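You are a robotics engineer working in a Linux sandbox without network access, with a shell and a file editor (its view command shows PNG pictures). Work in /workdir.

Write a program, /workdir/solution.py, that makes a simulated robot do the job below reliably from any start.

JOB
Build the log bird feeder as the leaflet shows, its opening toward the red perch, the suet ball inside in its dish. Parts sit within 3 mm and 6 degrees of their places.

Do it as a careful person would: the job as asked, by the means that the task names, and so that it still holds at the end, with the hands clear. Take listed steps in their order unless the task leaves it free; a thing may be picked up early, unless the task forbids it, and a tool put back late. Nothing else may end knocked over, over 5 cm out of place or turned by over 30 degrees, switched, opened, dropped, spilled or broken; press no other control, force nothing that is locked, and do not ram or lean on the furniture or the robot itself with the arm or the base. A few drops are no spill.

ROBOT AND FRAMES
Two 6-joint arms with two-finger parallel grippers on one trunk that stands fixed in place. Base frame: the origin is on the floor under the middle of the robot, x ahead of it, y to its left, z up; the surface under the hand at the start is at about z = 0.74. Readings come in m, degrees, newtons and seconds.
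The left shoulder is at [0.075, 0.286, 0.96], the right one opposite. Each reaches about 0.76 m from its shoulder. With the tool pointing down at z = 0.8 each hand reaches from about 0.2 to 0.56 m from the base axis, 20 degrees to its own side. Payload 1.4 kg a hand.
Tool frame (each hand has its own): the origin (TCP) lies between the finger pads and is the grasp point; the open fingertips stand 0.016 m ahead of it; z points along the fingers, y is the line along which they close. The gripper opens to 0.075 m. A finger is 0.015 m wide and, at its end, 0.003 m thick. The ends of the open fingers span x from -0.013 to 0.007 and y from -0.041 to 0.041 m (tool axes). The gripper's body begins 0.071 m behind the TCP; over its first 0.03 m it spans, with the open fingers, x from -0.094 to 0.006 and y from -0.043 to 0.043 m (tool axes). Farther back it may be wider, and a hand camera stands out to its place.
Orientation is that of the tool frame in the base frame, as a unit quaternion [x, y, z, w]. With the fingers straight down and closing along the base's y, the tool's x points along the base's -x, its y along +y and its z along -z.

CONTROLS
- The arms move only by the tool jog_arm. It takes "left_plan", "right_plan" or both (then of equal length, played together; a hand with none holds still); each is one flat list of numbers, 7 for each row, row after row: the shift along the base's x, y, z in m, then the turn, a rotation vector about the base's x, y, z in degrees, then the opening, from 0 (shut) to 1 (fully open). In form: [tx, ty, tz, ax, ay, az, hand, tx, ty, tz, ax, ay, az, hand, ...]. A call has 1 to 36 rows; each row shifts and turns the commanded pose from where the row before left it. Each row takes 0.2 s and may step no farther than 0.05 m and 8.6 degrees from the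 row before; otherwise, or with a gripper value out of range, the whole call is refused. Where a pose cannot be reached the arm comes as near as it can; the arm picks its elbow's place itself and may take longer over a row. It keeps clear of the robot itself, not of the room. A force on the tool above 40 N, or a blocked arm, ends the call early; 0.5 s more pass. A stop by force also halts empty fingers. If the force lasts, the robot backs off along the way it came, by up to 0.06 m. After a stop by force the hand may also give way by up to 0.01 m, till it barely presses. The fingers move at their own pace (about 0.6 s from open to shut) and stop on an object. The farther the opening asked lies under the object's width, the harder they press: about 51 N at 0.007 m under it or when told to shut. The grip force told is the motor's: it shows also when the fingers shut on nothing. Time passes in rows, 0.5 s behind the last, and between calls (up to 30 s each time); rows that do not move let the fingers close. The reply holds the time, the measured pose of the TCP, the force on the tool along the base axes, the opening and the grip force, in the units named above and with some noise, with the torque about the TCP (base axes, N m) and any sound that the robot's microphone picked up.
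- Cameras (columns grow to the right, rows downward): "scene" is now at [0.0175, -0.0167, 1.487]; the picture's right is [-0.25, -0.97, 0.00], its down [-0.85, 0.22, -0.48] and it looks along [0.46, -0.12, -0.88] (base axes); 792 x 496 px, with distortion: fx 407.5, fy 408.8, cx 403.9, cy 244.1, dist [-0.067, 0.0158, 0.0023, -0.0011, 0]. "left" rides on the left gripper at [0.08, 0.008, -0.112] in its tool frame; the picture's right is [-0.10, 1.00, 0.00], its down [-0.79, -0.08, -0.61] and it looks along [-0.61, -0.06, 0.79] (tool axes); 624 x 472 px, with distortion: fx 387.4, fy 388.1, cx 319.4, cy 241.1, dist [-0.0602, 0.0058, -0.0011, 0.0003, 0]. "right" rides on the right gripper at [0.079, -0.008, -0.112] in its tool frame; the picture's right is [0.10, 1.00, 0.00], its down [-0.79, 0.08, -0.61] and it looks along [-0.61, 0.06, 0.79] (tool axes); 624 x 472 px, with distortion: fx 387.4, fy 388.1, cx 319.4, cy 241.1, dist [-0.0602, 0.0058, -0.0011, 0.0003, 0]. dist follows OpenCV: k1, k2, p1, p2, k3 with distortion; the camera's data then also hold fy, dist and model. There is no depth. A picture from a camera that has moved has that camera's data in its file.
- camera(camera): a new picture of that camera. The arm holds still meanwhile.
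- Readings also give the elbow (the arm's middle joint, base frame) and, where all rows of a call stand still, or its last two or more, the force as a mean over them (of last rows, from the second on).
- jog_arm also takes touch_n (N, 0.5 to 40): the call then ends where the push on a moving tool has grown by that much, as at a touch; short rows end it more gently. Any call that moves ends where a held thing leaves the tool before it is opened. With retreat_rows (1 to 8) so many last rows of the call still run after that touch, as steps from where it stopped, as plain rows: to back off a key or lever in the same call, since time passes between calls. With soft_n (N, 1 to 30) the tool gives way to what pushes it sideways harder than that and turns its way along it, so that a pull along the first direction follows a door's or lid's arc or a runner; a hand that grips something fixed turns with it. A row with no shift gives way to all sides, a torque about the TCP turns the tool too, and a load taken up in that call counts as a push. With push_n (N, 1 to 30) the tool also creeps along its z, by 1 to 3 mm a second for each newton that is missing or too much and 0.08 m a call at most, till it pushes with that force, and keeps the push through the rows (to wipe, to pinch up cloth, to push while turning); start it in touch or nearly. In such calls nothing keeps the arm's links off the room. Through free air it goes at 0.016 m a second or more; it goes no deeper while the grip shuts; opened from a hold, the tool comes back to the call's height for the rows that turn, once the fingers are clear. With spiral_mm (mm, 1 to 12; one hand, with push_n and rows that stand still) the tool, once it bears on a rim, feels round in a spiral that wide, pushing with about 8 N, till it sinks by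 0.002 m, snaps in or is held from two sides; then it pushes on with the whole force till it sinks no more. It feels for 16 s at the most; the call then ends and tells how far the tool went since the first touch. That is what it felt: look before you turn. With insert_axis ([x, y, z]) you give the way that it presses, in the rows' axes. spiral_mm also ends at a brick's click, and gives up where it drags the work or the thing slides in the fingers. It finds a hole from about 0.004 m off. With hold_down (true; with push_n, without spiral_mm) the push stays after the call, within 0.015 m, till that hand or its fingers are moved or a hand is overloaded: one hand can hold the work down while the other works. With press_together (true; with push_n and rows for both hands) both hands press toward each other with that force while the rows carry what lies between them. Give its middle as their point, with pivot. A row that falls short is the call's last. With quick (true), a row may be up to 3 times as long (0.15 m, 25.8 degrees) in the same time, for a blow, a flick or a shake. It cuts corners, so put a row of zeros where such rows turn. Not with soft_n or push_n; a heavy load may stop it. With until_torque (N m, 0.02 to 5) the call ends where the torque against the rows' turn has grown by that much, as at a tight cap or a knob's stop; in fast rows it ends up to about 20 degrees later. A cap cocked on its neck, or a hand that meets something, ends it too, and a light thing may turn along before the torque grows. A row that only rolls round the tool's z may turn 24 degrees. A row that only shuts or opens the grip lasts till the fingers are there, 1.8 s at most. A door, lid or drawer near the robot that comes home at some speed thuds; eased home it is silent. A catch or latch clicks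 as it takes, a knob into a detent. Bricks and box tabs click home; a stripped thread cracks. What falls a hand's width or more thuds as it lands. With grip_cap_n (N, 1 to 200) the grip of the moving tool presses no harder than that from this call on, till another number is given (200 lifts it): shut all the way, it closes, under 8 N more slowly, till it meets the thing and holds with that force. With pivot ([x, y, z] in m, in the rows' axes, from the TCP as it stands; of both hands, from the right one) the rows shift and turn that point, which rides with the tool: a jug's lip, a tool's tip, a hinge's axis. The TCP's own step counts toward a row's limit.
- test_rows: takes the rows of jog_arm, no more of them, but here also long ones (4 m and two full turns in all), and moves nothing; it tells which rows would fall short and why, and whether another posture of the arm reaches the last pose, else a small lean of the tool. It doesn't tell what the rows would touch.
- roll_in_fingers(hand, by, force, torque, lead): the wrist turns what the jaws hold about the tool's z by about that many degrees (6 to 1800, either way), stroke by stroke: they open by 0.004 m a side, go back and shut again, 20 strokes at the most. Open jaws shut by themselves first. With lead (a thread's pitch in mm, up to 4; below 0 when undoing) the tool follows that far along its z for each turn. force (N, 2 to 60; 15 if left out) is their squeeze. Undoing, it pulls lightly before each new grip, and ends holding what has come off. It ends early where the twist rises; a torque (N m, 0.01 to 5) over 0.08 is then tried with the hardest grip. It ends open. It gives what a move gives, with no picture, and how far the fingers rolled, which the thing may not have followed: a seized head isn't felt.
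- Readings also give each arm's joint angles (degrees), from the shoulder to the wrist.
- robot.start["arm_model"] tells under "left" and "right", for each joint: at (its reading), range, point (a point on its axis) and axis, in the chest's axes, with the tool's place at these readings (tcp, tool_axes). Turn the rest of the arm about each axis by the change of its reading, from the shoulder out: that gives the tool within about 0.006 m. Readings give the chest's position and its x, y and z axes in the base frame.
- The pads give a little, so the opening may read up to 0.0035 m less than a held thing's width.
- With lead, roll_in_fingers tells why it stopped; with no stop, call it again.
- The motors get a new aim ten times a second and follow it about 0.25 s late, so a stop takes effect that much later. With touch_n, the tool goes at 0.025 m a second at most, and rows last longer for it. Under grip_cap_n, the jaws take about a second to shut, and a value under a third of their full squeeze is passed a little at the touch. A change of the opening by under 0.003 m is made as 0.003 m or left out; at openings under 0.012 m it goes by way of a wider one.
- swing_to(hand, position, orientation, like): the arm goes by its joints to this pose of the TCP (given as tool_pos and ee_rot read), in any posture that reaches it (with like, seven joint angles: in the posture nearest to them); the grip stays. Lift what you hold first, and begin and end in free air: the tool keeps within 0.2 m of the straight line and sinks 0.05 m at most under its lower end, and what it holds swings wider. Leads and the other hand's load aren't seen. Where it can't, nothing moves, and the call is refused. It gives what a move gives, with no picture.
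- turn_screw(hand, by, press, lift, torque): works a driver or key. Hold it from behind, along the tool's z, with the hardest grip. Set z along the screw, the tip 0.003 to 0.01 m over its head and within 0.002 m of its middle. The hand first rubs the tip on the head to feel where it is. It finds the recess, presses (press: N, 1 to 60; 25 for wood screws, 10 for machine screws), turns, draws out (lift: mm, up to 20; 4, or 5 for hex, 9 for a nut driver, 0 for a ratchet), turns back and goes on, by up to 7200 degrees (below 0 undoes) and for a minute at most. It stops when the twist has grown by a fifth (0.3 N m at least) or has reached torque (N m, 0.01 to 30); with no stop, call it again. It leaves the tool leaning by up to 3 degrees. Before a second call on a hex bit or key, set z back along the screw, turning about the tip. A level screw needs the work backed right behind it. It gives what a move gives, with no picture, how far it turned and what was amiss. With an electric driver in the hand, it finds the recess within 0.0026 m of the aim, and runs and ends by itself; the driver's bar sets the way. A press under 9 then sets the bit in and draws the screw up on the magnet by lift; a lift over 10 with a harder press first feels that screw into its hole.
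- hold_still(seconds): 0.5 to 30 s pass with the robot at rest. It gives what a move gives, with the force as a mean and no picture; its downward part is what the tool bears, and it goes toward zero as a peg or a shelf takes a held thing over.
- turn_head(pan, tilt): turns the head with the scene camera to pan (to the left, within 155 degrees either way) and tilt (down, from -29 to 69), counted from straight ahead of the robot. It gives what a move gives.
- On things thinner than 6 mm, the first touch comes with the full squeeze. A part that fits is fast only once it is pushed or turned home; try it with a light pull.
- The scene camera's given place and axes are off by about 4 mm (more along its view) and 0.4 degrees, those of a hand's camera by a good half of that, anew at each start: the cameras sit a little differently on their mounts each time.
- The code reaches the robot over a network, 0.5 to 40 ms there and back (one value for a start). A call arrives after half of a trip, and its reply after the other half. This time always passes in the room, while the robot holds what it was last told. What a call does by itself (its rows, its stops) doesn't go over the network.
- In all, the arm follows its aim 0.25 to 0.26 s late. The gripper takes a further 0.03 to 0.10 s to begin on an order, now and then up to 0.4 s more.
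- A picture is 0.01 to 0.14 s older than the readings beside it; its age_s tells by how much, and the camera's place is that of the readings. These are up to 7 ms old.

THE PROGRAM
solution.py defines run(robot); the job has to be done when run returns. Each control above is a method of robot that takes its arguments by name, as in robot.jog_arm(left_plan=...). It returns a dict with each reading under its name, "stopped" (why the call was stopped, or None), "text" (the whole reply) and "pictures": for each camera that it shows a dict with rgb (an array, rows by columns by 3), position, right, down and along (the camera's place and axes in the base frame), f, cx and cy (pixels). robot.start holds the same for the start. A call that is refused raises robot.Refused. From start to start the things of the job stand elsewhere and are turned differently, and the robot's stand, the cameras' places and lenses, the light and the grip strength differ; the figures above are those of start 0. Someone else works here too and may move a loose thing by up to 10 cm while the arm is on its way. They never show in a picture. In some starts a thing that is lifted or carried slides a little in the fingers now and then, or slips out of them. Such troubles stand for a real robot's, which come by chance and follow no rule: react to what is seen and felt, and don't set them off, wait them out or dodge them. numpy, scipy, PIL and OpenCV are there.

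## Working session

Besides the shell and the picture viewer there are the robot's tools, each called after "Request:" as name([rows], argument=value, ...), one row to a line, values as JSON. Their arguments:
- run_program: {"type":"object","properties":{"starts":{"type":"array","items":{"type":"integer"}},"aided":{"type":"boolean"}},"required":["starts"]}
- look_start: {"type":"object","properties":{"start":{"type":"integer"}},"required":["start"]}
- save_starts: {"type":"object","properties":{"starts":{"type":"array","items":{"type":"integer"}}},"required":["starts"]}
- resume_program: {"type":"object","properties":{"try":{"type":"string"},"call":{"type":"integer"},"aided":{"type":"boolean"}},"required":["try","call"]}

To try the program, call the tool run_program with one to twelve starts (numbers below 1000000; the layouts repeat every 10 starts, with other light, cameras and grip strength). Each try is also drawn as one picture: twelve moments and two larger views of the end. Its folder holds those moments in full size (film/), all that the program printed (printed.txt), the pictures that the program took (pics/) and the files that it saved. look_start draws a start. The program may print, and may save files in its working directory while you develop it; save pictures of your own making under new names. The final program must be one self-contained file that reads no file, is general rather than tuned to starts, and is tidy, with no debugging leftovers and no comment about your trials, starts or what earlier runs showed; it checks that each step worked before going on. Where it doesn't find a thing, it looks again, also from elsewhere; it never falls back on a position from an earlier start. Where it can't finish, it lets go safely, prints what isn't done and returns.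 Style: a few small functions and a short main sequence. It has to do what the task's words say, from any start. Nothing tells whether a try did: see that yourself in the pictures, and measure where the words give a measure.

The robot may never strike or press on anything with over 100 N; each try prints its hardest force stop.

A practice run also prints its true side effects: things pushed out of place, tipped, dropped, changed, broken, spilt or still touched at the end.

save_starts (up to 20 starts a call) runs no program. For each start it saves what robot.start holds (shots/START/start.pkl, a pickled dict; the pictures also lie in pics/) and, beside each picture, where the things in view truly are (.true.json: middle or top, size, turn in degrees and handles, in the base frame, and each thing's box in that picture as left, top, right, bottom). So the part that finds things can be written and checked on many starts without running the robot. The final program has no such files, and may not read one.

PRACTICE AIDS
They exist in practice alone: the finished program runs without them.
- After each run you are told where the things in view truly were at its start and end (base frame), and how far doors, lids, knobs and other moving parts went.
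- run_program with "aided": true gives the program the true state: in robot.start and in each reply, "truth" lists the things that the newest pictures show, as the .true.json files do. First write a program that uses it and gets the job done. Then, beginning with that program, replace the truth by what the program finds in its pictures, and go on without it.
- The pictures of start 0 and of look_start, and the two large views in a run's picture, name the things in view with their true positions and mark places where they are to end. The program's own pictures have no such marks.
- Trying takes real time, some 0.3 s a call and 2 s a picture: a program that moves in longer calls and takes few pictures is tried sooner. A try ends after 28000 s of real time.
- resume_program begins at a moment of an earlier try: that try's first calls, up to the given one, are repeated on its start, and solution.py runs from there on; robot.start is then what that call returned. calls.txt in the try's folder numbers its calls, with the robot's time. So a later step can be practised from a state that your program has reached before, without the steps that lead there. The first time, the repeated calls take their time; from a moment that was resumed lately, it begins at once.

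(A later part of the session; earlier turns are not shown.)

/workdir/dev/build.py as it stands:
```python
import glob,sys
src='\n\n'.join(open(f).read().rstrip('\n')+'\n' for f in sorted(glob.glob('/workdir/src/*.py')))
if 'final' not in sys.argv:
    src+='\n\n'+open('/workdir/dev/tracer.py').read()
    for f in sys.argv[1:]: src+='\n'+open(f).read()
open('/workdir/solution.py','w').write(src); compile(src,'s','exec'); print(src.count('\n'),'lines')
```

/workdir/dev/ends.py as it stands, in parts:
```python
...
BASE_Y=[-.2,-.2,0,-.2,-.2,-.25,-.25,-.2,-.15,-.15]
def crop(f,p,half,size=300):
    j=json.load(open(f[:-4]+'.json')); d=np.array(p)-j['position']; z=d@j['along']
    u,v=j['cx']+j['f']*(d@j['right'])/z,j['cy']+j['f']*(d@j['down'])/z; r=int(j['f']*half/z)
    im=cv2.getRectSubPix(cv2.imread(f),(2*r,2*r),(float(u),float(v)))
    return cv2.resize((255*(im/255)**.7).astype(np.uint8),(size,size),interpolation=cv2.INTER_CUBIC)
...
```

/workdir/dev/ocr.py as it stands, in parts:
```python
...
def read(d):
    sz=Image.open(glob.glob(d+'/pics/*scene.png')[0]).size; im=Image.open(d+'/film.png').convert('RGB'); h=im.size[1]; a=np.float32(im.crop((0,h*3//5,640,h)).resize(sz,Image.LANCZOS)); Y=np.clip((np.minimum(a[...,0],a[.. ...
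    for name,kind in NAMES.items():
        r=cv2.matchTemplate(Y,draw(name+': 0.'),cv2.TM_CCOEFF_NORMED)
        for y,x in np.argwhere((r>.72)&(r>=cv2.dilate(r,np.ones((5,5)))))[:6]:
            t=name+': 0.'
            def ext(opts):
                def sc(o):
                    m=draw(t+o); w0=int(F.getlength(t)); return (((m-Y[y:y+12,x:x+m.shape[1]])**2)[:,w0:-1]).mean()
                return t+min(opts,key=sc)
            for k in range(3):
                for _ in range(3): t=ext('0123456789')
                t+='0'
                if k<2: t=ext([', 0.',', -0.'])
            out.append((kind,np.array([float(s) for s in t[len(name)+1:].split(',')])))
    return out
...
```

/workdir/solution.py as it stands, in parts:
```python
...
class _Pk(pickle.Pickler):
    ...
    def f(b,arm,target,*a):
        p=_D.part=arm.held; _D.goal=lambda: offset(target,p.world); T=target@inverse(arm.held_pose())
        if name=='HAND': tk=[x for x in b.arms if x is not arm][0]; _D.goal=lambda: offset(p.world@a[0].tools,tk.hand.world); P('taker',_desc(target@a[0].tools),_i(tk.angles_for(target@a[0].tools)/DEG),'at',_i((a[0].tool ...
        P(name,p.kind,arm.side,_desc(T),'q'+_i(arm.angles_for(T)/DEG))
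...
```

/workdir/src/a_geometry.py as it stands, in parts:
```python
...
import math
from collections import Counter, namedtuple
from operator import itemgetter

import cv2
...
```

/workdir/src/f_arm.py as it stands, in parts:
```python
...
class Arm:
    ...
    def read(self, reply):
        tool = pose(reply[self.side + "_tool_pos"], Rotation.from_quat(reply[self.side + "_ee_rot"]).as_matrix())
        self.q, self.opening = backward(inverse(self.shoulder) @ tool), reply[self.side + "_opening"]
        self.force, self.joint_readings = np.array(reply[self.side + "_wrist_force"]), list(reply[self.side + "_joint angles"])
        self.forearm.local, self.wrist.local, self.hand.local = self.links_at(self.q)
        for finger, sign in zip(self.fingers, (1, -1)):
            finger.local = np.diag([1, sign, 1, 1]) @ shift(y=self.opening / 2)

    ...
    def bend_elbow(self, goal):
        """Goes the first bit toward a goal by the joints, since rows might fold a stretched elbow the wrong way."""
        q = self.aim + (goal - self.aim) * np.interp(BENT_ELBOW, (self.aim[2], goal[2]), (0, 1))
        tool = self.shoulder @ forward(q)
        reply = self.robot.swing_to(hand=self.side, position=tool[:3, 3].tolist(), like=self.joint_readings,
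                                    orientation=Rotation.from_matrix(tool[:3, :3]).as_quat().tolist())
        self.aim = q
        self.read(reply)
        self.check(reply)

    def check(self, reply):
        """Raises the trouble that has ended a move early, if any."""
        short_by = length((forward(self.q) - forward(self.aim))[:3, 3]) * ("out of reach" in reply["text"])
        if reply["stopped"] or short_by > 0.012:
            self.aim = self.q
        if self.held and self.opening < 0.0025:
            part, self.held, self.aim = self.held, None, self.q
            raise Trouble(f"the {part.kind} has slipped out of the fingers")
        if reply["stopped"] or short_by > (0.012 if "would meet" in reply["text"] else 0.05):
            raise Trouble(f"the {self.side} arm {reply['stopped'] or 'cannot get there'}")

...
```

```bash
cd /workdir; cut -c1-170 runs/041_start0/out.txt
```

```text
[4 3s]    swing from 13.8 (109.6 6.7 -6.4 2.6 10.8 -11.3) miss (-0.1 0.5 -0.7 0.8 1.0 -1.6) 0.9
[5 5s] left 0 17.2 -> 99.8 (2 2 2) ok
[9 10s] left 0 25.2 -> 99.9 (3 -0 1) ok
[12 12s]   ROBOT jog_arm {'left hand out of reach, approached as far as the arm can': "row 1 (row 1: the arm can't take that pose from this posture; short by 0.004 m and 
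[13 12s]    swing from 20.7 (-23.2 87.7 -43.4 -6.8 -1.5 -3.6) miss (0.0 -0.6 0.9 0.1 -0.3 0.8) 0.9
[14 13s] left 1 20.7 -> 99.5 (2 1 2) ok
[18 18s] left 1 24.7 -> 99.8 (2 2 1) ok
[22 22s]    glide miss (0.2 1.7 1.3 -0.2 -0.0 -0.2) 22.6
[23 23s] left 2 18.1 -> 99.4 (3 -0 2) ok
[27 26s]    glide miss (0.9 1.0 0.6 -0.2 0.2 0.0) 22.8
[28 27s] left 2 21.8 -> 100.2 (3 1 2) ok
[33 30s]    swing from 17.3 (42.2 65.4 -4.2 -3.0 6.9 -2.8) miss (-0.1 -0.1 0.3 0.7 0.9 -0.7) 1.0
[34 31s] left 0 17.8 -> 100.1 (2 2 2) ok
[38 35s] left 0 22.1 -> 99.8 (2 0 1) ok
[42 38s]    swing from 18.8 (43.0 140.9 -27.3 -10.3 9.9 -1.9) miss (0.0 -0.3 0.8 -0.3 0.6 -0.7) 1.0
[43 39s] left 1 18.8 -> 99.7 (2 2 2) ok
[47 44s] left 1 23.7 -> 99.7 (4 0 2) ok
[51 48s]    glide miss (1.2 -2.7 1.2 0.5 0.3 0.1) 50.2
[52 49s] left 2 22.4 -> 99.9 (2 2 1) ok
[56 54s]    glide miss (2.5 -0.7 0.9 -0.1 0.2 0.0) 43.8
[57 56s] left 2 24.8 -> 100.1 (2 3 2) ok
[60 58s]   ROBOT jog_arm {'left hand out of reach, approached as far as the arm can': 'row 1 (row 1: the arm is stretched; short by 0.004 m and 0.0 degrees)'}
[62 60s]    swing from 13.6 (24.0 16.1 -17.6 -1.0 4.8 -0.1) miss (-0.1 -0.2 0.8 0.5 0.5 0.4) 0.9
[63 61s] left 0 16.6 -> 99.8 (3 1 1) ok
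[67 65s] left 0 22.7 -> 99.6 (2 3 1) ok
[71 69s]    swing from 20.2 (-17.7 35.2 -37.4 -7.7 -2.6 3.9) miss (0.0 0.1 0.3 0.2 -0.9 1.4) 0.9
[72 70s] left 1 20.2 -> 99.7 (2 -0 2) ok
[76 73s] left 1 23.7 -> 99.7 (2 1 2) ok
[81 77s]    swing from 25.9 (1.5 -2.2 -6.9 0.3 0.3 -0.0) miss (-0.1 0.6 -0.4 1.3 0.6 0.4) 0.8
[82 78s]    glide miss (2.9 -2.2 0.8 0.3 0.3 -0.4) 51.8
[83 79s] left 2 19.5 -> 100.2 (2 0 1) ok
[87 82s]    glide miss (1.6 1.8 0.8 -0.5 -0.0 0.3) 44.7
[88 84s] left 2 24.4 -> 99.9 (4 -1 2) ok
[93 87s]    swing from 17.0 (66.6 26.0 -54.8 -6.4 8.4 -13.5) miss (-0.1 0.7 -1.4 1.5 -0.5 -1.5) 0.9
[94 88s] left 0 18.8 -> 100.0 (2 2 1) ok
[99 92s]    swing from 18.8 (55.8 -14.2 -8.3 2.5 3.8 -14.2) miss (0.0 0.5 -1.1 1.8 0.8 -1.7) 1.0
[100 94s] left 0 20.5 -> 99.6 (2 3 1) ok
[104 97s]    swing from 17.8 (66.2 121.8 -37.1 -8.6 9.6 -6.5) miss (0.0 -0.1 0.3 0.1 0.2 -0.8) 0.9
[105 99s] left 1 17.8 -> 100.1 (2 1 -0) ok
[109 102s] left 1 22.5 -> 99.7 (2 1 2) ok
[114 106s]    swing from 19.9 (-1.2 1.2 -9.0 0.1 -0.6 -0.1) miss (0.1 0.3 -0.3 1.1 -0.6 -0.5) 0.9
[115 107s]    glide miss (2.7 0.1 -0.3 0.0 0.5 0.4) 51.0
[116 107s] left 2 16.7 -> 99.8 (3 -0 1) ok
[120 111s]    glide miss (1.1 -3.0 0.9 0.4 0.2 -0.5) 46.1
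[121 113s] left 2 25.6 -> 99.6 (2 2 2) ok
[126 117s]    swing from 14.1 (107.7 -38.0 -34.0 1.6 12.8 11.1) miss (0.1 0.7 -0.8 1.4 -0.2 1.1) 0.9
[127 118s] right 0 15.8 -> 100.2 (1 -2 2) ok
[131 124s] right 0 24.7 -> 99.8 (3 -0 2) ok
[135 126s]    swing from 16.6 (30.9 -9.4 -34.2 0.4 5.2 6.8) miss (-0.0 0.1 0.3 0.8 0.4 0.9) 1.1
[136 127s] right 1 16.6 -> 99.8 (2 0 2) ok
[140 131s] right 1 24.1 -> 99.9 (2 -1 1) ok
[145 135s]    swing from 30.1 (1.5 0.4 -3.1 0.1 -0.0 0.1) miss (0.1 0.5 -0.3 1.0 0.4 0.3) 0.8
[146 136s]    glide miss (2.5 0.0 1.2 0.2 0.6 -0.1) 47.1
[147 137s] right 2 18.6 -> 99.9 (2 -2 2) ok
[151 142s]    glide miss (2.8 1.3 0.6 0.1 0.5 0.4) 50.3
[152 144s] right 2 24.7 -> 99.7 (2 -3 2) ok
[157 148s]    swing from 17.7 (-59.2 -95.9 12.3 7.7 -0.3 -0.7) miss (0.0 0.0 0.4 0.8 -0.9 -1.1) 0.9
[158 150s] right 0 16.6 -> 99.6 (2 -2 1) ok
[162 156s] right 0 23.3 -> 99.9 (4 -0 1) ok
[166 158s]    swing from 20.3 (83.4 -65.7 -1.5 1.5 8.5 7.6) miss (0.1 0.1 0.5 -0.7 -1.2 1.1) 1.0
[167 160s] right 1 20.3 -> 99.5 (2 -2 1) ok
[171 164s] right 1 22.2 -> 99.6 (3 -1 2) ok
[175 167s]    glide miss (0.4 0.3 1.2 -0.4 0.5 -0.3) 39.4
[176 168s] right 2 19.9 -> 98.7 (4 -0 2) ok
[180 172s]    glide miss (2.0 1.3 1.0 -0.5 0.5 0.1) 44.5
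[181 173s] right 2 23.6 -> 99.6 (3 -1 1) ok
[186 176s]    swing from 15.9 (-55.4 -76.0 5.0 6.2 -0.5 -2.8) miss (-0.1 0.0 0.6 0.7 -0.7 -1.2) 0.9
[187 177s] right 0 20.0 -> 99.7 (2 -2 2) ok
[191 181s] right 0 24.3 -> 99.5 (3 -2 2) ok
[195 185s]    swing from 16.1 (15.2 -16.7 -28.4 0.5 7.1 -5.0) miss (0.1 0.2 0.2 -0.3 -0.8 -0.8) 0.9
[196 186s] right 1 16.1 -> 99.7 (4 0 1) ok
[200 189s] right 1 24.0 -> 99.4 (2 -1 2) ok
[204 192s]    glide miss (-0.1 -0.6 -0.3 0.1 -0.1 -0.2) 19.2
[205 193s]    swing from 19.2 (56.9 -70.7 -9.1 4.4 4.8 10.6) miss (0.0 1.3 -2.0 2.1 -0.5 0.7) 0.9
[206 195s] right 2 17.9 -> 99.9 (2 -3 2) ok
[210 200s]    glide miss (1.9 -2.1 0.7 0.6 -0.0 -0.0) 49.3
[211 201s] right 2 24.6 -> 99.9 (3 -1 1) ok
[216 205s]    swing from 17.0 (8.3 -116.6 -12.3 10.1 5.0 1.9) miss (0.0 -0.4 1.3 0.1 -0.8 -0.5) 0.9
[217 206s] right 0 17.8 -> 99.8 (3 -2 2) ok
[221 211s] right 0 24.2 -> 100.2 (3 -0 1) ok
[225 214s]    swing from 18.8 (17.8 -25.2 -34.5 5.9 6.6 -0.6) miss (0.1 -0.4 1.5 -0.4 0.4 -0.7) 0.9
[226 216s] right 1 18.8 -> 99.8 (2 -1 1) ok
[230 220s] right 1 22.8 -> 99.8 (2 -3 1) ok
[234 224s]    glide miss (0.8 0.6 1.8 0.4 0.3 -0.1) 39.3
[235 226s] right 2 19.6 -> 100.1 (1 -1 1) ok
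[239 230s]    glide miss (1.6 -0.1 0.1 0.0 -0.1 0.1) 18.0
[240 230s]    swing from 18.0 (4.4 -59.4 0.5 1.8 1.9 4.3) miss (0.0 1.0 -1.5 1.7 -0.8 -0.7) 0.9
[241 231s] right 2 23.3 -> 99.7 (2 -1 1) ok
[242 232s] END robot 231s cpu 2s
```

```bash
cd /workdir/dev; export OMP_NUM_THREADS=1; python - <<'E'
s=open('/workdir/src/f_arm.py').read()
old=s[s.index('        reply = self.robot.swing_to('):s.index('    def check(self, reply)')]
new='''        with suppress(self.robot.Refused):
            reply = self.robot.swing_to(hand=self.side, position=tool[:3, 3].tolist(), like=self.joint_readings,
                                        orientation=Rotation.from_matrix(tool[:3, :3]).as_quat().tolist())
            self.aim = q
            self.read(reply)
            self.check(reply)

'''
open('/workdir/src/f_arm.py','w').write(s.replace(old,new))
s=open('/workdir/src/a_geometry.py').read()
s=s.replace('from collections import Counter, namedtuple\n','from collections import Counter, namedtuple\nfrom contextlib import suppress\n')
open('/workdir/src/a_geometry.py','w').write(s)
E
sed -n 1,26p ../src/a_geometry.py; grep -n "suppress" ../src/*.py; python build.py final; python -m pyflakes ../solution.py 2>&1 | head; cp ../solution.py ../bak/final042.py; mkdir -p ../bak/src042; cp ../src/*.py ../bak/src042/
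```

```text
"""Builds the log bird feeder in the leaflet's order.

Shape models are fitted to the pictures to find the parts and the true poses of the hands. Each part is picked up,
regrasped or handed over if need be, lowered into its seat by sight, and checked there before the next one is fetched.
"""

import functools
import itertools
import math
from collections import Counter, namedtuple
from contextlib import suppress
from operator import itemgetter

import cv2
import numpy as np
from scipy.linalg import block_diag
from scipy.spatial import ConvexHull
from scipy.spatial.transform import Rotation

MM = 0.001
DEG = math.pi / 180
TABLE_Z = 0.74
UP = np.array([0, 0, 1.0])
SIDE = {"left": 1, "right": -1}


../src/a_geometry.py:11:from contextlib import suppress
../src/f_arm.py:160:        with suppress(self.robot.Refused):
2120 lines
python3.13: No module named pyflakes
```

Request:
run_program(starts=[12000,12001,12002,12003,12004,12005,12006,12007,12008,12009])

```text
start 12000: the program ran to its end; ended at 1409 s after 736 calls; force stops 0; side effects: none; picture: runs/042_start12000/film.png
truly, at the start (base frame, m): pale cross log middle [0.647, -0.247, 0.756], turned -61.0 degrees; pale cross log middle [0.335, -0.08, 0.756], turned 2.0 degrees; pale cross log middle [0.389, 0.029, 0.756], turned -17.0 degrees; pale cross log middle [0.503, 0.221, 0.756], turned 2.0 degrees; long log middle [0.504, -0.393, 0.756], turned 11.0 degrees; long log middle [0.246, -0.298, 0.756], turned -100.0 degrees; long log middle [0.384, -0.454, 0.756], turned -6.0 degrees; corner stub middle [0.496, -0.58, 0.756], turned 37.0 degrees; corner stub middle [0.41, -0.555, 0.756], turned 118.0 degrees; pale gable middle [0.571, 0.071, 0.764], turned -81.0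 degrees; pale gable middle [0.675, 0.045, 0.764], turned -91.0 degrees; dark ridge beam middle [0.525, -0.502, 0.762], turned 0.0 degrees; shingle roof panel middle [0.352, 0.196, 0.75], turned -78.0 degrees; shingle roof panel middle [0.554, -0.671, 0.75], turned -178.0 degrees; red bell turret middle [0.724, -0.537, 0.773], turned 122.0 degrees; green feed dish middle [0.65, -0.097, 0.75], turned -168.0 degrees
truly, at the end (base frame, m): pale cross log middle [0.505, -0.265, 0.825], turned 0.0 degrees; pale cross log middle [0.504, -0.136, 0.789], turned 0.0 degrees; pale cross log middle [0.505, -0.265, 0.789], turned 0.0 degrees; pale cross log middle [0.505, -0.135, 0.825], turned 0.0 degrees; long log middle [0.55, -0.201, 0.843], turned 90.0 degrees; long log middle [0.46, -0.201, 0.843], turned -90.0 degrees; long log middle [0.55, -0.2, 0.807], turned 90.0 degrees; corner stub middle [0.46, -0.265, 0.807], turned 90.0 degrees; corner stub middle [0.46, -0.135, 0.807], turned -90.0 degrees; pale gable middle [0.505, -0.136, 0.869], turned -1.0 degrees; pale gable middle [0.505, -0.265, 0.869], turned -1.0 degrees; dark ridge beam middle [0.506, -0.201, 0.9], turned 90.0 degrees; shingle roof panel middle [0.56, -0.201, 0.882], turned 90.0 degrees; shingle roof panel middle [0.45, -0.199, 0.882], turned -90.0 degrees; red bell turret middle [0.506, -0.201, 0.941], turned 180.0 degrees
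Trouble: the long has slipped out of the fingers
Trouble: the right arm cannot get there

start 12001: the program ran to its end; ended at 1426 s after 713 calls; force stops 0; side effects: none; picture: runs/042_start12001/film.png
truly, at the start (base frame, m): pale cross log middle [0.47, -0.042, 0.756], turned -6.0 degrees; pale cross log middle [0.467, 0.004, 0.756], turned 0.0 degrees; pale cross log middle [0.341, 0.066, 0.756], turned -17.0 degrees; pale cross log middle [0.494, 0.082, 0.756], turned -32.0 degrees; long log middle [0.486, -0.356, 0.756], turned 1.0 degrees; long log middle [0.497, -0.395, 0.756], turned 2.0 degrees; long log middle [0.439, -0.437, 0.756], turned 179.0 degrees; corner stub middle [0.399, -0.546, 0.756], turned -52.0 degrees; corner stub middle [0.662, -0.576, 0.756], turned 163.0 degrees; pale gable middle [0.616, 0.089, 0.764], turned -93.0 degrees; pale gable middle [0.752, 0.127, 0.764], turned -6.0 degrees; dark ridge beam middle [0.453, -0.48, 0.762], turned 3.0 degrees; shingle roof panel middle [0.548, 0.268, 0.75], turned 153.0 degrees; shingle roof panel middle [0.572, -0.682, 0.75], turned -165.0 degrees; red bell turret middle [0.649, -0.329, 0.773], turned -79.0 degrees; green feed dish middle [0.655, -0.034, 0.75], turned -78.0 degrees
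truly, at the end (base frame, m): pale cross log middle [0.505, -0.266, 0.825], turned 0.0 degrees; pale cross log middle [0.505, -0.136, 0.825], turned 0.0 degrees; pale cross log middle [0.504, -0.136, 0.789], turned -180.0 degrees; pale cross log middle [0.505, -0.265, 0.789], turned -180.0 degrees; long log middle [0.46, -0.2, 0.843], turned 90.0 degrees; long log middle [0.55, -0.2, 0.843], turned -90.0 degrees; long log middle [0.55, -0.201, 0.807], turned -90.0 degrees; corner stub middle [0.459, -0.137, 0.807], turned 90.0 degrees; corner stub middle [0.46, -0.265, 0.807], turned -90.0 degrees; pale gable middle [0.505, -0.265, 0.869], turned 0.0 degrees; pale gable middle [0.504, -0.135, 0.869], turned 0.0 degrees; dark ridge beam middle [0.504, -0.2, 0.9], turned -90.0 degrees; shingle roof panel middle [0.559, -0.201, 0.882], turned 90.0 degrees; shingle roof panel middle [0.449, -0.199, 0.882], turned -90.0 degrees; red bell turret middle [0.504, -0.199, 0.941], turned -90.0 degrees
Trouble: the dish has slipped out of the fingers

start 12002: the program ran to its end; ended at 1225 s after 665 calls; force stops 0; side effects: none; picture: runs/042_start12002/film.png
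truly, at the start (base frame, m): pale cross log middle [0.362, -0.058, 0.756], turned -109.0 degrees; pale cross log middle [0.453, 0.165, 0.756], turned 8.0 degrees; pale cross log middle [0.402, 0.546, 0.756], turned -14.0 degrees; pale cross log middle [0.267, 0.232, 0.756], turned 133.0 degrees; long log middle [0.537, -0.148, 0.756], turned 1.0 degrees; long log middle [0.525, -0.186, 0.756], turned -2.0 degrees; long log middle [0.466, -0.54, 0.756], turned -171.0 degrees; corner stub middle [0.246, -0.252, 0.756], turned 153.0 degrees; corner stub middle [0.263, -0.1, 0.756], turned 90.0 degrees; pale gable middle [0.589, 0.303, 0.764], turned -96.0 degrees; pale gable middle [0.501, 0.307, 0.764], turned 124.0 degrees; dark ridge beam middle [0.543, -0.247, 0.762], turned 6.0 degrees; shingle roof panel middle [0.513, 0.434, 0.75], turned 0.0 degrees; shingle roof panel middle [0.464, -0.428, 0.75], turned -173.0 degrees; red bell turret middle [0.708, -0.268, 0.773], turned -37.0 degrees; green feed dish middle [0.622, 0.167, 0.75], turned 100.0 degrees
truly, at the end (base frame, m): pale cross log middle [0.505, 0.065, 0.789], turned 0.0 degrees; pale cross log middle [0.506, -0.065, 0.825], turned 0.0 degrees; pale cross log middle [0.506, -0.065, 0.789], turned 0.0 degrees; pale cross log middle [0.505, 0.065, 0.825], turned 0.0 degrees; long log middle [0.46, 0.0, 0.843], turned 90.0 degrees; long log middle [0.55, 0.0, 0.843], turned 90.0 degrees; long log middle [0.551, 0.0, 0.807], turned -90.0 degrees; corner stub middle [0.46, -0.066, 0.807], turned 90.0 degrees; corner stub middle [0.461, 0.065, 0.807], turned 90.0 degrees; pale gable middle [0.505, -0.065, 0.869], turned -180.0 degrees; pale gable middle [0.505, 0.065, 0.869], turned -180.0 degrees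; dark ridge beam middle [0.505, -0.001, 0.9], turned 90.0 degrees; shingle roof panel middle [0.56, -0.001, 0.882], turned 90.0 degrees; shingle roof panel middle [0.45, -0.001, 0.882], turned -90.0 degrees; red bell turret middle [0.505, -0.001, 0.941], turned -179.0 degrees

start 12003: the program ran to its end; ended at 1275 s after 668 calls; force stops 0; side effects: none; picture: runs/042_start12003/film.png
truly, at the start (base frame, m): pale cross log middle [0.315, -0.173, 0.756], turned -144.0 degrees; pale cross log middle [0.503, -0.04, 0.756], turned -6.0 degrees; pale cross log middle [0.45, 0.055, 0.756], turned -14.0 degrees; pale cross log middle [0.465, 0.105, 0.756], turned 0.0 degrees; long log middle [0.317, -0.46, 0.756], turned 6.0 degrees; long log middle [0.514, -0.382, 0.756], turned 12.0 degrees; long log middle [0.691, -0.562, 0.756], turned 108.0 degrees; corner stub middle [0.404, -0.54, 0.756], turned -8.0 degrees; corner stub middle [0.541, -0.607, 0.756], turned -142.0 degrees; pale gable middle [0.601, 0.304, 0.764], turned 0.0 degrees; pale gable middle [0.637, 0.043, 0.764], turned 153.0 degrees; dark ridge beam middle [0.515, -0.5, 0.762], turned 0.0 degrees; shingle roof panel middle [0.502, 0.2, 0.75], turned 11.0 degrees; shingle roof panel middle [0.382, -0.668, 0.75], turned 149.0 degrees; red bell turret middle [0.309, -0.336, 0.773], turned 141.0 degrees; green feed dish middle [0.642, -0.221, 0.75], turned 154.0 degrees
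truly, at the end (base frame, m): pale cross log middle [0.504, -0.135, 0.789], turned -180.0 degrees; pale cross log middle [0.505, -0.265, 0.825], turned 0.0 degrees; pale cross log middle [0.505, -0.265, 0.789], turned 0.0 degrees; pale cross log middle [0.504, -0.135, 0.825], turned 0.0 degrees; long log middle [0.549, -0.2, 0.807], turned -90.0 degrees; long log middle [0.55, -0.2, 0.843], turned -90.0 degrees; long log middle [0.46, -0.2, 0.843], turned -90.0 degrees; corner stub middle [0.459, -0.134, 0.807], turned 90.0 degrees; pale gable middle [0.504, -0.135, 0.869], turned 0.0 degrees; pale gable middle [0.504, -0.265, 0.869], turned 0.0 degrees; dark ridge beam middle [0.505, -0.201, 0.9], turned 90.0 degrees; shingle roof panel middle [0.559, -0.201, 0.882], turned 90.0 degrees; shingle roof panel middle [0.45, -0.199, 0.882], turned -90.0 degrees; red bell turret middle [0.505, -0.201, 0.941], turned 90.0 degrees
Trouble: the cross is not where it was
Trouble: the right hand does not come to its place

start 12004: the program ran to its end; ended at 1556 s after 806 calls; force stops 0; side effects: none; picture: runs/042_start12004/film.png
truly, at the start (base frame, m): pale cross log middle [0.436, -0.011, 0.756], turned 26.0 degrees; pale cross log middle [0.405, 0.115, 0.756], turned 4.0 degrees; pale cross log middle [0.44, 0.064, 0.756], turned 1.0 degrees; pale cross log middle [0.707, 0.138, 0.756], turned -6.0 degrees; long log middle [0.521, -0.351, 0.756], turned 11.0 degrees; long log middle [0.5, -0.407, 0.756], turned 0.0 degrees; long log middle [0.476, -0.452, 0.756], turned -6.0 degrees; corner stub middle [0.46, -0.518, 0.756], turned 97.0 degrees; corner stub middle [0.54, -0.559, 0.756], turned 167.0 degrees; pale gable middle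 [0.598, -0.001, 0.764], turned -115.0 degrees; pale gable middle [0.549, 0.328, 0.764], turned 21.0 degrees; dark ridge beam middle [0.718, -0.449, 0.762], turned 6.0 degrees; shingle roof panel middle [0.52, 0.235, 0.75], turned 0.0 degrees; shingle roof panel middle [0.606, -0.66, 0.75], turned -170.0 degrees; red bell turret middle [0.632, -0.171, 0.773], turned -116.0 degrees; green feed dish middle [0.368, -0.139, 0.75], turned 14.0 degrees
truly, at the end (base frame, m): pale cross log middle [0.505, -0.135, 0.789], turned 0.0 degrees; pale cross log middle [0.505, -0.135, 0.825], turned 1.0 degrees; pale cross log middle [0.505, -0.265, 0.789], turned 0.0 degrees; pale cross log middle [0.505, -0.264, 0.825], turned 1.0 degrees; long log middle [0.46, -0.2, 0.843], turned 90.0 degrees; long log middle [0.55, -0.198, 0.843], turned 90.0 degrees; long log middle [0.55, -0.2, 0.807], turned -90.0 degrees; corner stub middle [0.46, -0.136, 0.807], turned 91.0 degrees; pale gable middle [0.504, -0.135, 0.869], turned 1.0 degrees; pale gable middle [0.505, -0.265, 0.869], turned 1.0 degrees; dark ridge beam middle [0.504, -0.199, 0.9], turned -89.0 degrees; shingle roof panel middle [0.559, -0.199, 0.882], turned 91.0 degrees; shingle roof panel middle [0.45, -0.202, 0.882], turned -89.0 degrees; red bell turret middle [0.504, -0.199, 0.941], turned -180.0 degrees

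start 12005: the program ran to its end; ended at 1882 s after 982 calls; force stops 0; side effects: none; picture: runs/042_start12005/film.png
truly, at the start (base frame, m): pale cross log middle [0.477, -0.091, 0.756], turned 7.0 degrees; pale cross log middle [0.429, -0.012, 0.756], turned -2.0 degrees; pale cross log middle [0.487, 0.107, 0.756], turned -178.0 degrees; pale cross log middle [0.445, 0.052, 0.756], turned 11.0 degrees; long log middle [0.463, -0.396, 0.756], turned -2.0 degrees; long log middle [0.506, -0.44, 0.756], turned -2.0 degrees; long log middle [0.541, -0.49, 0.756], turned 0.0 degrees; corner stub middle [0.664, -0.687, 0.756], turned 47.0 degrees; corner stub middle [0.657, -0.329, 0.756], turned 44.0 degrees; pale gable middle [0.577, -0.004, 0.764], turned -92.0 degrees; pale gable middle [0.676, -0.037, 0.764], turned 85.0 degrees; dark ridge beam middle [0.474, -0.549, 0.762], turned 2.0 degrees; shingle roof panel middle [0.535, 0.231, 0.75], turned -20.0 degrees; shingle roof panel middle [0.421, -0.706, 0.75], turned -51.0 degrees; red bell turret middle [0.608, -0.618, 0.773], turned -34.0 degrees; green feed dish middle [0.351, -0.21, 0.75], turned 88.0 degrees
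truly, at the end (base frame, m): pale cross log middle [0.505, -0.185, 0.825], turned 1.0 degrees; pale cross log middle [0.505, -0.315, 0.789], turned 0.0 degrees; pale cross log middle [0.506, -0.315, 0.825], turned -180.0 degrees; pale cross log middle [0.505, -0.185, 0.789], turned 0.0 degrees; long log middle [0.55, -0.249, 0.843], turned -90.0 degrees; long log middle [0.551, -0.25, 0.807], turned -90.0 degrees; long log middle [0.46, -0.25, 0.843], turned 91.0 degrees; corner stub middle [0.46, -0.185, 0.807], turned 90.0 degrees; pale gable middle [0.504, -0.184, 0.869], turned -180.0 degrees; pale gable middle [0.506, -0.314, 0.869], turned 0.0 degrees; dark ridge beam middle [0.505, -0.249, 0.9], turned 91.0 degrees; shingle roof panel middle [0.56, -0.249, 0.882], turned 91.0 degrees; shingle roof panel middle [0.45, -0.249, 0.882], turned -89.0 degrees; red bell turret middle [0.504, -0.249, 0.941], turned 0.0 degrees
Trouble: the dish has slipped out of the fingers
Trouble: the long has slipped out of the fingers
Trouble: the roof does not go into its seat

start 12006: the program ran to its end; ended at 1277 s after 650 calls; force stops 0; side effects: none; picture: runs/042_start12006/film.png
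truly, at the start (base frame, m): pale cross log middle [0.398, -0.106, 0.756], turned 176.0 degrees; pale cross log middle [0.429, -0.059, 0.756], turned -7.0 degrees; pale cross log middle [0.256, -0.023, 0.756], turned -2.0 degrees; pale cross log middle [0.464, 0.014, 0.756], turned -159.0 degrees; long log middle [0.314, -0.576, 0.756], turned 100.0 degrees; long log middle [0.475, -0.462, 0.756], turned -2.0 degrees; long log middle [0.5, -0.5, 0.756], turned -1.0 degrees; corner stub middle [0.519, -0.579, 0.756], turned 19.0 degrees; corner stub middle [0.652, -0.433, 0.756], turned -58.0 degrees; pale gable middle [0.588, -0.011, 0.764], turned -91.0 degrees; pale gable middle [0.753, 0.006, 0.764], turned 1.0 degrees; dark ridge beam middle [0.522, -0.534, 0.762], turned 0.0 degrees; shingle roof panel middle [0.444, 0.222, 0.75], turned 147.0 degrees; shingle roof panel middle [0.545, -0.694, 0.75], turned -173.0 degrees; red bell turret middle [0.659, -0.495, 0.773], turned 74.0 degrees; green feed dish middle [0.649, -0.145, 0.75], turned -15.0 degrees
truly, at the end (base frame, m): pale cross log middle [0.504, -0.315, 0.789], turned 180.0 degrees; pale cross log middle [0.505, -0.186, 0.825], turned 0.0 degrees; pale cross log middle [0.505, -0.316, 0.825], turned 0.0 degrees; pale cross log middle [0.505, -0.185, 0.789], turned -180.0 degrees; long log middle [0.55, -0.25, 0.807], turned 90.0 degrees; long log middle [0.55, -0.251, 0.843], turned 90.0 degrees; long log middle [0.46, -0.25, 0.843], turned 90.0 degrees; corner stub middle [0.459, -0.185, 0.807], turned 90.0 degrees; pale gable middle [0.505, -0.185, 0.869], turned 0.0 degrees; pale gable middle [0.505, -0.315, 0.869], turned 0.0 degrees; dark ridge beam middle [0.505, -0.25, 0.9], turned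 90.0 degrees; shingle roof panel middle [0.56, -0.251, 0.882], turned 90.0 degrees; shingle roof panel middle [0.45, -0.251, 0.882], turned -90.0 degrees; red bell turret middle [0.505, -0.249, 0.941], turned -180.0 degrees

start 12007: the program ran to its end; ended at 1252 s after 652 calls; force stops 0; side effects: none; picture: runs/042_start12007/film.png
truly, at the start (base frame, m): pale cross log middle [0.464, -0.038, 0.756], turned 176.0 degrees; pale cross log middle [0.453, 0.005, 0.756], turned 4.0 degrees; pale cross log middle [0.376, 0.06, 0.756], turned -10.0 degrees; pale cross log middle [0.521, 0.115, 0.756], turned -2.0 degrees; long log middle [0.509, -0.355, 0.756], turned 178.0 degrees; long log middle [0.298, -0.435, 0.756], turned -108.0 degrees; long log middle [0.442, -0.431, 0.756], turned -24.0 degrees; corner stub middle [0.593, -0.44, 0.756], turned -176.0 degrees; corner stub middle [0.412, -0.584, 0.756], turned -164.0 degrees; pale gable middle [0.773, 0.122, 0.764], turned 121.0 degrees; pale gable middle [0.663, 0.114, 0.764], turned -75.0 degrees; dark ridge beam middle [0.517, -0.509, 0.762], turned 4.0 degrees; shingle roof panel middle [0.481, 0.258, 0.75], turned 22.0 degrees; shingle roof panel middle [0.564, -0.693, 0.75], turned 161.0 degrees; red bell turret middle [0.656, -0.191, 0.773], turned 168.0 degrees; green feed dish middle [0.66, -0.03, 0.75], turned 108.0 degrees
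truly, at the end (base frame, m): pale cross log middle [0.504, -0.265, 0.789], turned -180.0 degrees; pale cross log middle [0.504, -0.136, 0.825], turned 0.0 degrees; pale cross log middle [0.505, -0.266, 0.825], turned 0.0 degrees; pale cross log middle [0.504, -0.135, 0.789], turned 0.0 degrees; long log middle [0.55, -0.2, 0.843], turned 90.0 degrees; long log middle [0.549, -0.2, 0.807], turned -90.0 degrees; long log middle [0.46, -0.201, 0.843], turned 90.0 degrees; corner stub middle [0.459, -0.136, 0.807], turned -90.0 degrees; pale gable middle [0.505, -0.266, 0.869], turned -180.0 degrees; pale gable middle [0.505, -0.136, 0.869], turned 0.0 degrees; dark ridge beam middle [0.505, -0.2, 0.9], turned 90.0 degrees; shingle roof panel middle [0.56, -0.2, 0.882], turned 90.0 degrees; shingle roof panel middle [0.45, -0.2, 0.882], turned -90.0 degrees; red bell turret middle [0.505, -0.199, 0.941], turned -180.0 degrees

start 12008: the program ran to its end; ended at 1320 s after 704 calls; force stops 0; side effects: none; picture: runs/042_start12008/film.png
truly, at the start (base frame, m): pale cross log middle [0.393, 0.007, 0.756], turned 0.0 degrees; pale cross log middle [0.465, 0.055, 0.756], turned -2.0 degrees; pale cross log middle [0.454, 0.107, 0.756], turned 6.0 degrees; pale cross log middle [0.408, 0.175, 0.756], turned -9.0 degrees; long log middle [0.655, -0.263, 0.756], turned 79.0 degrees; long log middle [0.465, -0.322, 0.756], turned -14.0 degrees; long log middle [0.53, -0.388, 0.756], turned -6.0 degrees; corner stub middle [0.45, -0.534, 0.756], turned -136.0 degrees; corner stub middle [0.328, -0.336, 0.756], turned 92.0 degrees; pale gable middle [0.594, 0.14, 0.764], turned -97.0 degrees; pale gable middle [0.739, 0.219, 0.764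], turned -91.0 degrees; dark ridge beam middle [0.536, -0.445, 0.762], turned -2.0 degrees; shingle roof panel middle [0.47, 0.321, 0.75], turned 8.0 degrees; shingle roof panel middle [0.66, -0.627, 0.75], turned 171.0 degrees; red bell turret middle [0.527, -0.504, 0.773], turned -43.0 degrees; green feed dish middle [0.609, 0.016, 0.75], turned 72.0 degrees
truly, at the end (base frame, m): pale cross log middle [0.505, -0.215, 0.825], turned 0.0 degrees; pale cross log middle [0.504, -0.085, 0.789], turned 0.0 degrees; pale cross log middle [0.505, -0.085, 0.825], turned 0.0 degrees; pale cross log middle [0.504, -0.215, 0.789], turned 0.0 degrees; long log middle [0.46, -0.151, 0.843], turned -90.0 degrees; long log middle [0.55, -0.151, 0.843], turned -90.0 degrees; long log middle [0.549, -0.15, 0.807], turned 90.0 degrees; corner stub middle [0.459, -0.085, 0.807], turned -90.0 degrees; pale gable middle [0.505, -0.085, 0.869], turned 0.0 degrees; pale gable middle [0.505, -0.215, 0.869], turned 180.0 degrees; dark ridge beam middle [0.505, -0.15, 0.9], turned 90.0 degrees; shingle roof panel middle [0.56, -0.151, 0.882], turned 90.0 degrees; shingle roof panel middle [0.45, -0.151, 0.882], turned -90.0 degrees; red bell turret middle [0.505, -0.15, 0.941], turned -90.0 degrees
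Trouble: the stub is not where it was

start 12009: the program ran to its end; ended at 1462 s after 785 calls; force stops 0; side effects: none; picture: runs/042_start12009/film.png
truly, at the start (base frame, m): pale cross log middle [0.43, 0.004, 0.756], turned 1.0 degrees; pale cross log middle [0.351, -0.097, 0.756], turned -66.0 degrees; pale cross log middle [0.445, 0.11, 0.756], turned -3.0 degrees; pale cross log middle [0.404, 0.165, 0.756], turned -9.0 degrees; long log middle [0.438, -0.307, 0.756], turned -2.0 degrees; long log middle [0.41, -0.523, 0.756], turned -126.0 degrees; long log middle [0.542, -0.398, 0.756], turned -10.0 degrees; corner stub middle [0.559, -0.503, 0.756], turned -176.0 degrees; corner stub middle [0.658, -0.264, 0.756], turned 57.0 degrees; pale gable middle [0.471, 0.045, 0.764], turned 177.0 degrees; pale gable middle [0.632, 0.151, 0.764], turned 2.0 degrees; dark ridge beam middle [0.519, -0.346, 0.762], turned -2.0 degrees; shingle roof panel middle [0.496, 0.32, 0.75], turned -39.0 degrees; shingle roof panel middle [0.735, -0.604, 0.75], turned -144.0 degrees; red bell turret middle [0.635, -0.115, 0.773], turned -99.0 degrees; green feed dish middle [0.658, 0.013, 0.75], turned -102.0 degrees
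truly, at the end (base frame, m): pale cross log middle [0.505, -0.085, 0.825], turned 1.0 degrees; pale cross log middle [0.504, -0.085, 0.789], turned -180.0 degrees; pale cross log middle [0.505, -0.215, 0.789], turned 0.0 degrees; pale cross log middle [0.506, -0.215, 0.825], turned 1.0 degrees; long log middle [0.46, -0.151, 0.843], turned 90.0 degrees; long log middle [0.55, -0.15, 0.807], turned -90.0 degrees; long log middle [0.551, -0.15, 0.843], turned 90.0 degrees; corner stub middle [0.46, -0.086, 0.807], turned -90.0 degrees; pale gable middle [0.505, -0.086, 0.869], turned -179.0 degrees; pale gable middle [0.505, -0.216, 0.869], turned -179.0 degrees; dark ridge beam middle [0.505, -0.151, 0.9], turned -90.0 degrees; shingle roof panel middle [0.56, -0.151, 0.882], turned 90.0 degrees; shingle roof panel middle [0.45, -0.151, 0.882], turned -90.0 degrees; red bell turret middle [0.505, -0.151, 0.941], turned -90.0 degrees
Trouble: the dish has slipped out of the fingers
Trouble: the cross is not where it was
```

```bash
cd /workdir/dev; export OMP_NUM_THREADS=1; cat ends.py; python ends.py 042; ls ../runs/042_start12000/film; ls ../runs/042_start12000/pics | tail -8
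```

```text
import sys,glob,json,cv2,numpy as np
BASE_Y=[-.2,-.2,0,-.2,-.2,-.25,-.25,-.2,-.15,-.15]
def crop(f,p,half,size=300):
    j=json.load(open(f[:-4]+'.json')); d=np.array(p)-j['position']; z=d@j['along']
    u,v=j['cx']+j['f']*(d@j['right'])/z,j['cy']+j['f']*(d@j['down'])/z; r=int(j['f']*half/z)
    im=cv2.getRectSubPix(cv2.imread(f),(2*r,2*r),(float(u),float(v)))
    return cv2.resize((255*(im/255)**.7).astype(np.uint8),(size,size),interpolation=cv2.INTER_CUBIC)
cols=[]
for d in sorted(glob.glob(f'/workdir/runs/{int(sys.argv[1]):03d}_*')):
    y=BASE_Y[int(d[-1])]; fs=sorted(glob.glob(d+'/pics/*.png'),key=lambda f:int(f.split('/')[-1].split('_')[0]))
    last=json.load(open(fs[-2][:-4]+'.json'))
    same=[f for f in fs if f.split('_')[-1]==fs[-2].split('_')[-1] and np.linalg.norm(np.subtract(json.load(open(f[:-4]+'.json'))['position'],last['position']))<.04]
    sc=[f for f in fs if 'scene' in f]
    a=crop(same[len(same)*2//3],(.505,y,.80),.11); b=crop(fs[-2],(.505,y,.84),.15)
    cv2.putText(a,d[-5:],(3,18),0,.6,(0,0,255),2); cols.append(np.vstack([a,b]))
n=(len(cols)+1)//2; cols+=[cols[0]*0]*(2*n-len(cols))
cv2.imwrite('/workdir/view/a.png',np.vstack([np.hstack(cols[:n]),np.hstack(cols[n:])]))
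00_0s.png
01_74s.png
02_124s.png
03_235s.png
04_340s.png
05_543s.png
06_628s.png
07_839s.png
08_962s.png
09_1198s.png
10_1288s.png
11_1409s.png
780_left.json
780_left.png
783_right.json
783_right.png
784_left.json
784_left.png
787_scene.json
787_scene.png
```

View /workdir/view/a.png

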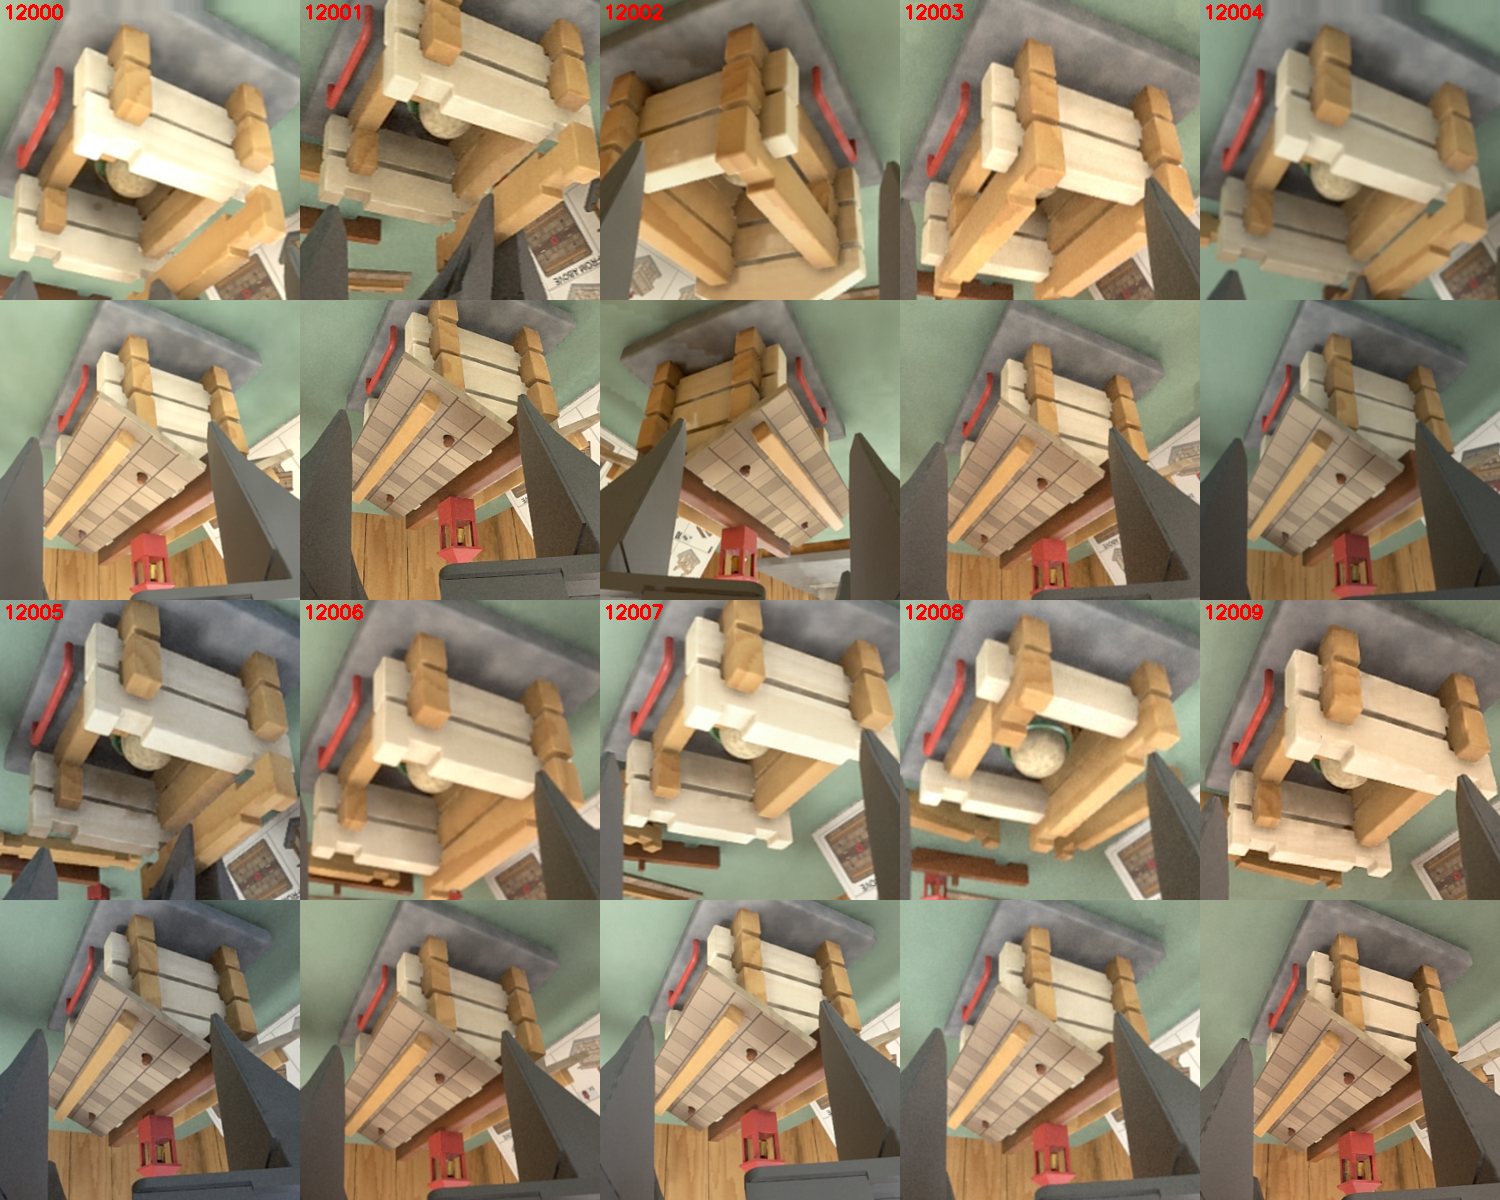

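```bash
cd /workdir/dev; export OMP_NUM_THREADS=1; python - <<'E'
import glob,json,cv2,numpy as np
src=open('ends.py').read(); exec(src[:src.index('cols=[]')])
cols=[]
for d in sorted(glob.glob('/workdir/runs/042_*')):
    y=BASE_Y[int(d[-1])]; sc=sorted(glob.glob(d+'/pics/*scene.png'),key=lambda f:int(f.split('/')[-1].split('_')[0]))
    a=crop(sc[int(len(sc)*.45)],(.505,y,.80),.12); b=crop(sc[int(len(sc)*.66)],(.505,y,.82),.12)
    cv2.putText(a,d[-5:],(3,18),0,.6,(0,0,255),2); cols.append(np.vstack([a,b]))
cv2.imwrite('/workdir/view/b.png',np.vstack([np.hstack(cols[:5]),np.hstack(cols[5:])]))
E
cd ..; cmp solution.py bak/final042.py && echo same; grep -nE "open\(|np\.load|pickle|imread|imwrite|truth|time\.sleep" solution.py; grep -nE "^\s*#" solution.py | cut -c1-150; grep -n "print(" solution.py
```

```text
same
27:# ---------------------------------------------------------------- poses (4 x 4, m and degrees)
87:# ---------------------------------------------------------------- shapes
259:# ---------------------------------------------------------------- colours
261:# Brightness, red against green and green against blue, as logarithms and relative to the cloth:
262:# material, weight, mean, standard deviations, correlations.
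298:# ---------------------------------------------------------------- fitting shapes to pictures
300:# In pixels: the error of one edge point, and the error that all points of an edge share.
557:# ---------------------------------------------------------------- finding things on the table
743:# ---------------------------------------------------------------- kinematics (joint angles in radians, in batches)
802:# ---------------------------------------------------------------- one arm
812:# How far the true arm may be from its readings: the shoulder's place, each joint's zero, its sag and its play
813:# under the hand's weight, the tool's place, and a rest that holds for nearby postures only.
1007:# ---------------------------------------------------------------- ways to hold the parts
1013:# The axis along which the fingers close, the width there, and the box in which they may pinch (mm).
1068:# ---------------------------------------------------------------- room to move
1184:# ---------------------------------------------------------------- planning a part's journey
1355:# The leaflet's steps: each part, its seat on the base (the perch is at -y) and how deep it engages (mm).
1371:# ---------------------------------------------------------------- what the robot knows of the table
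1733:# ---------------------------------------------------------------- handling the parts
1740:# A hand that presses down gives way outward by about this much.
1984:# ---------------------------------------------------------------- the job
2076:        print(f"Trouble: {trouble}")
2109:        print("Not done:", ", ".join(step.kind for step in STEPS if step.number not in bench.seated))
2111:        print("Not done: the house leans, so its top may sit over 3 mm from its place")
```

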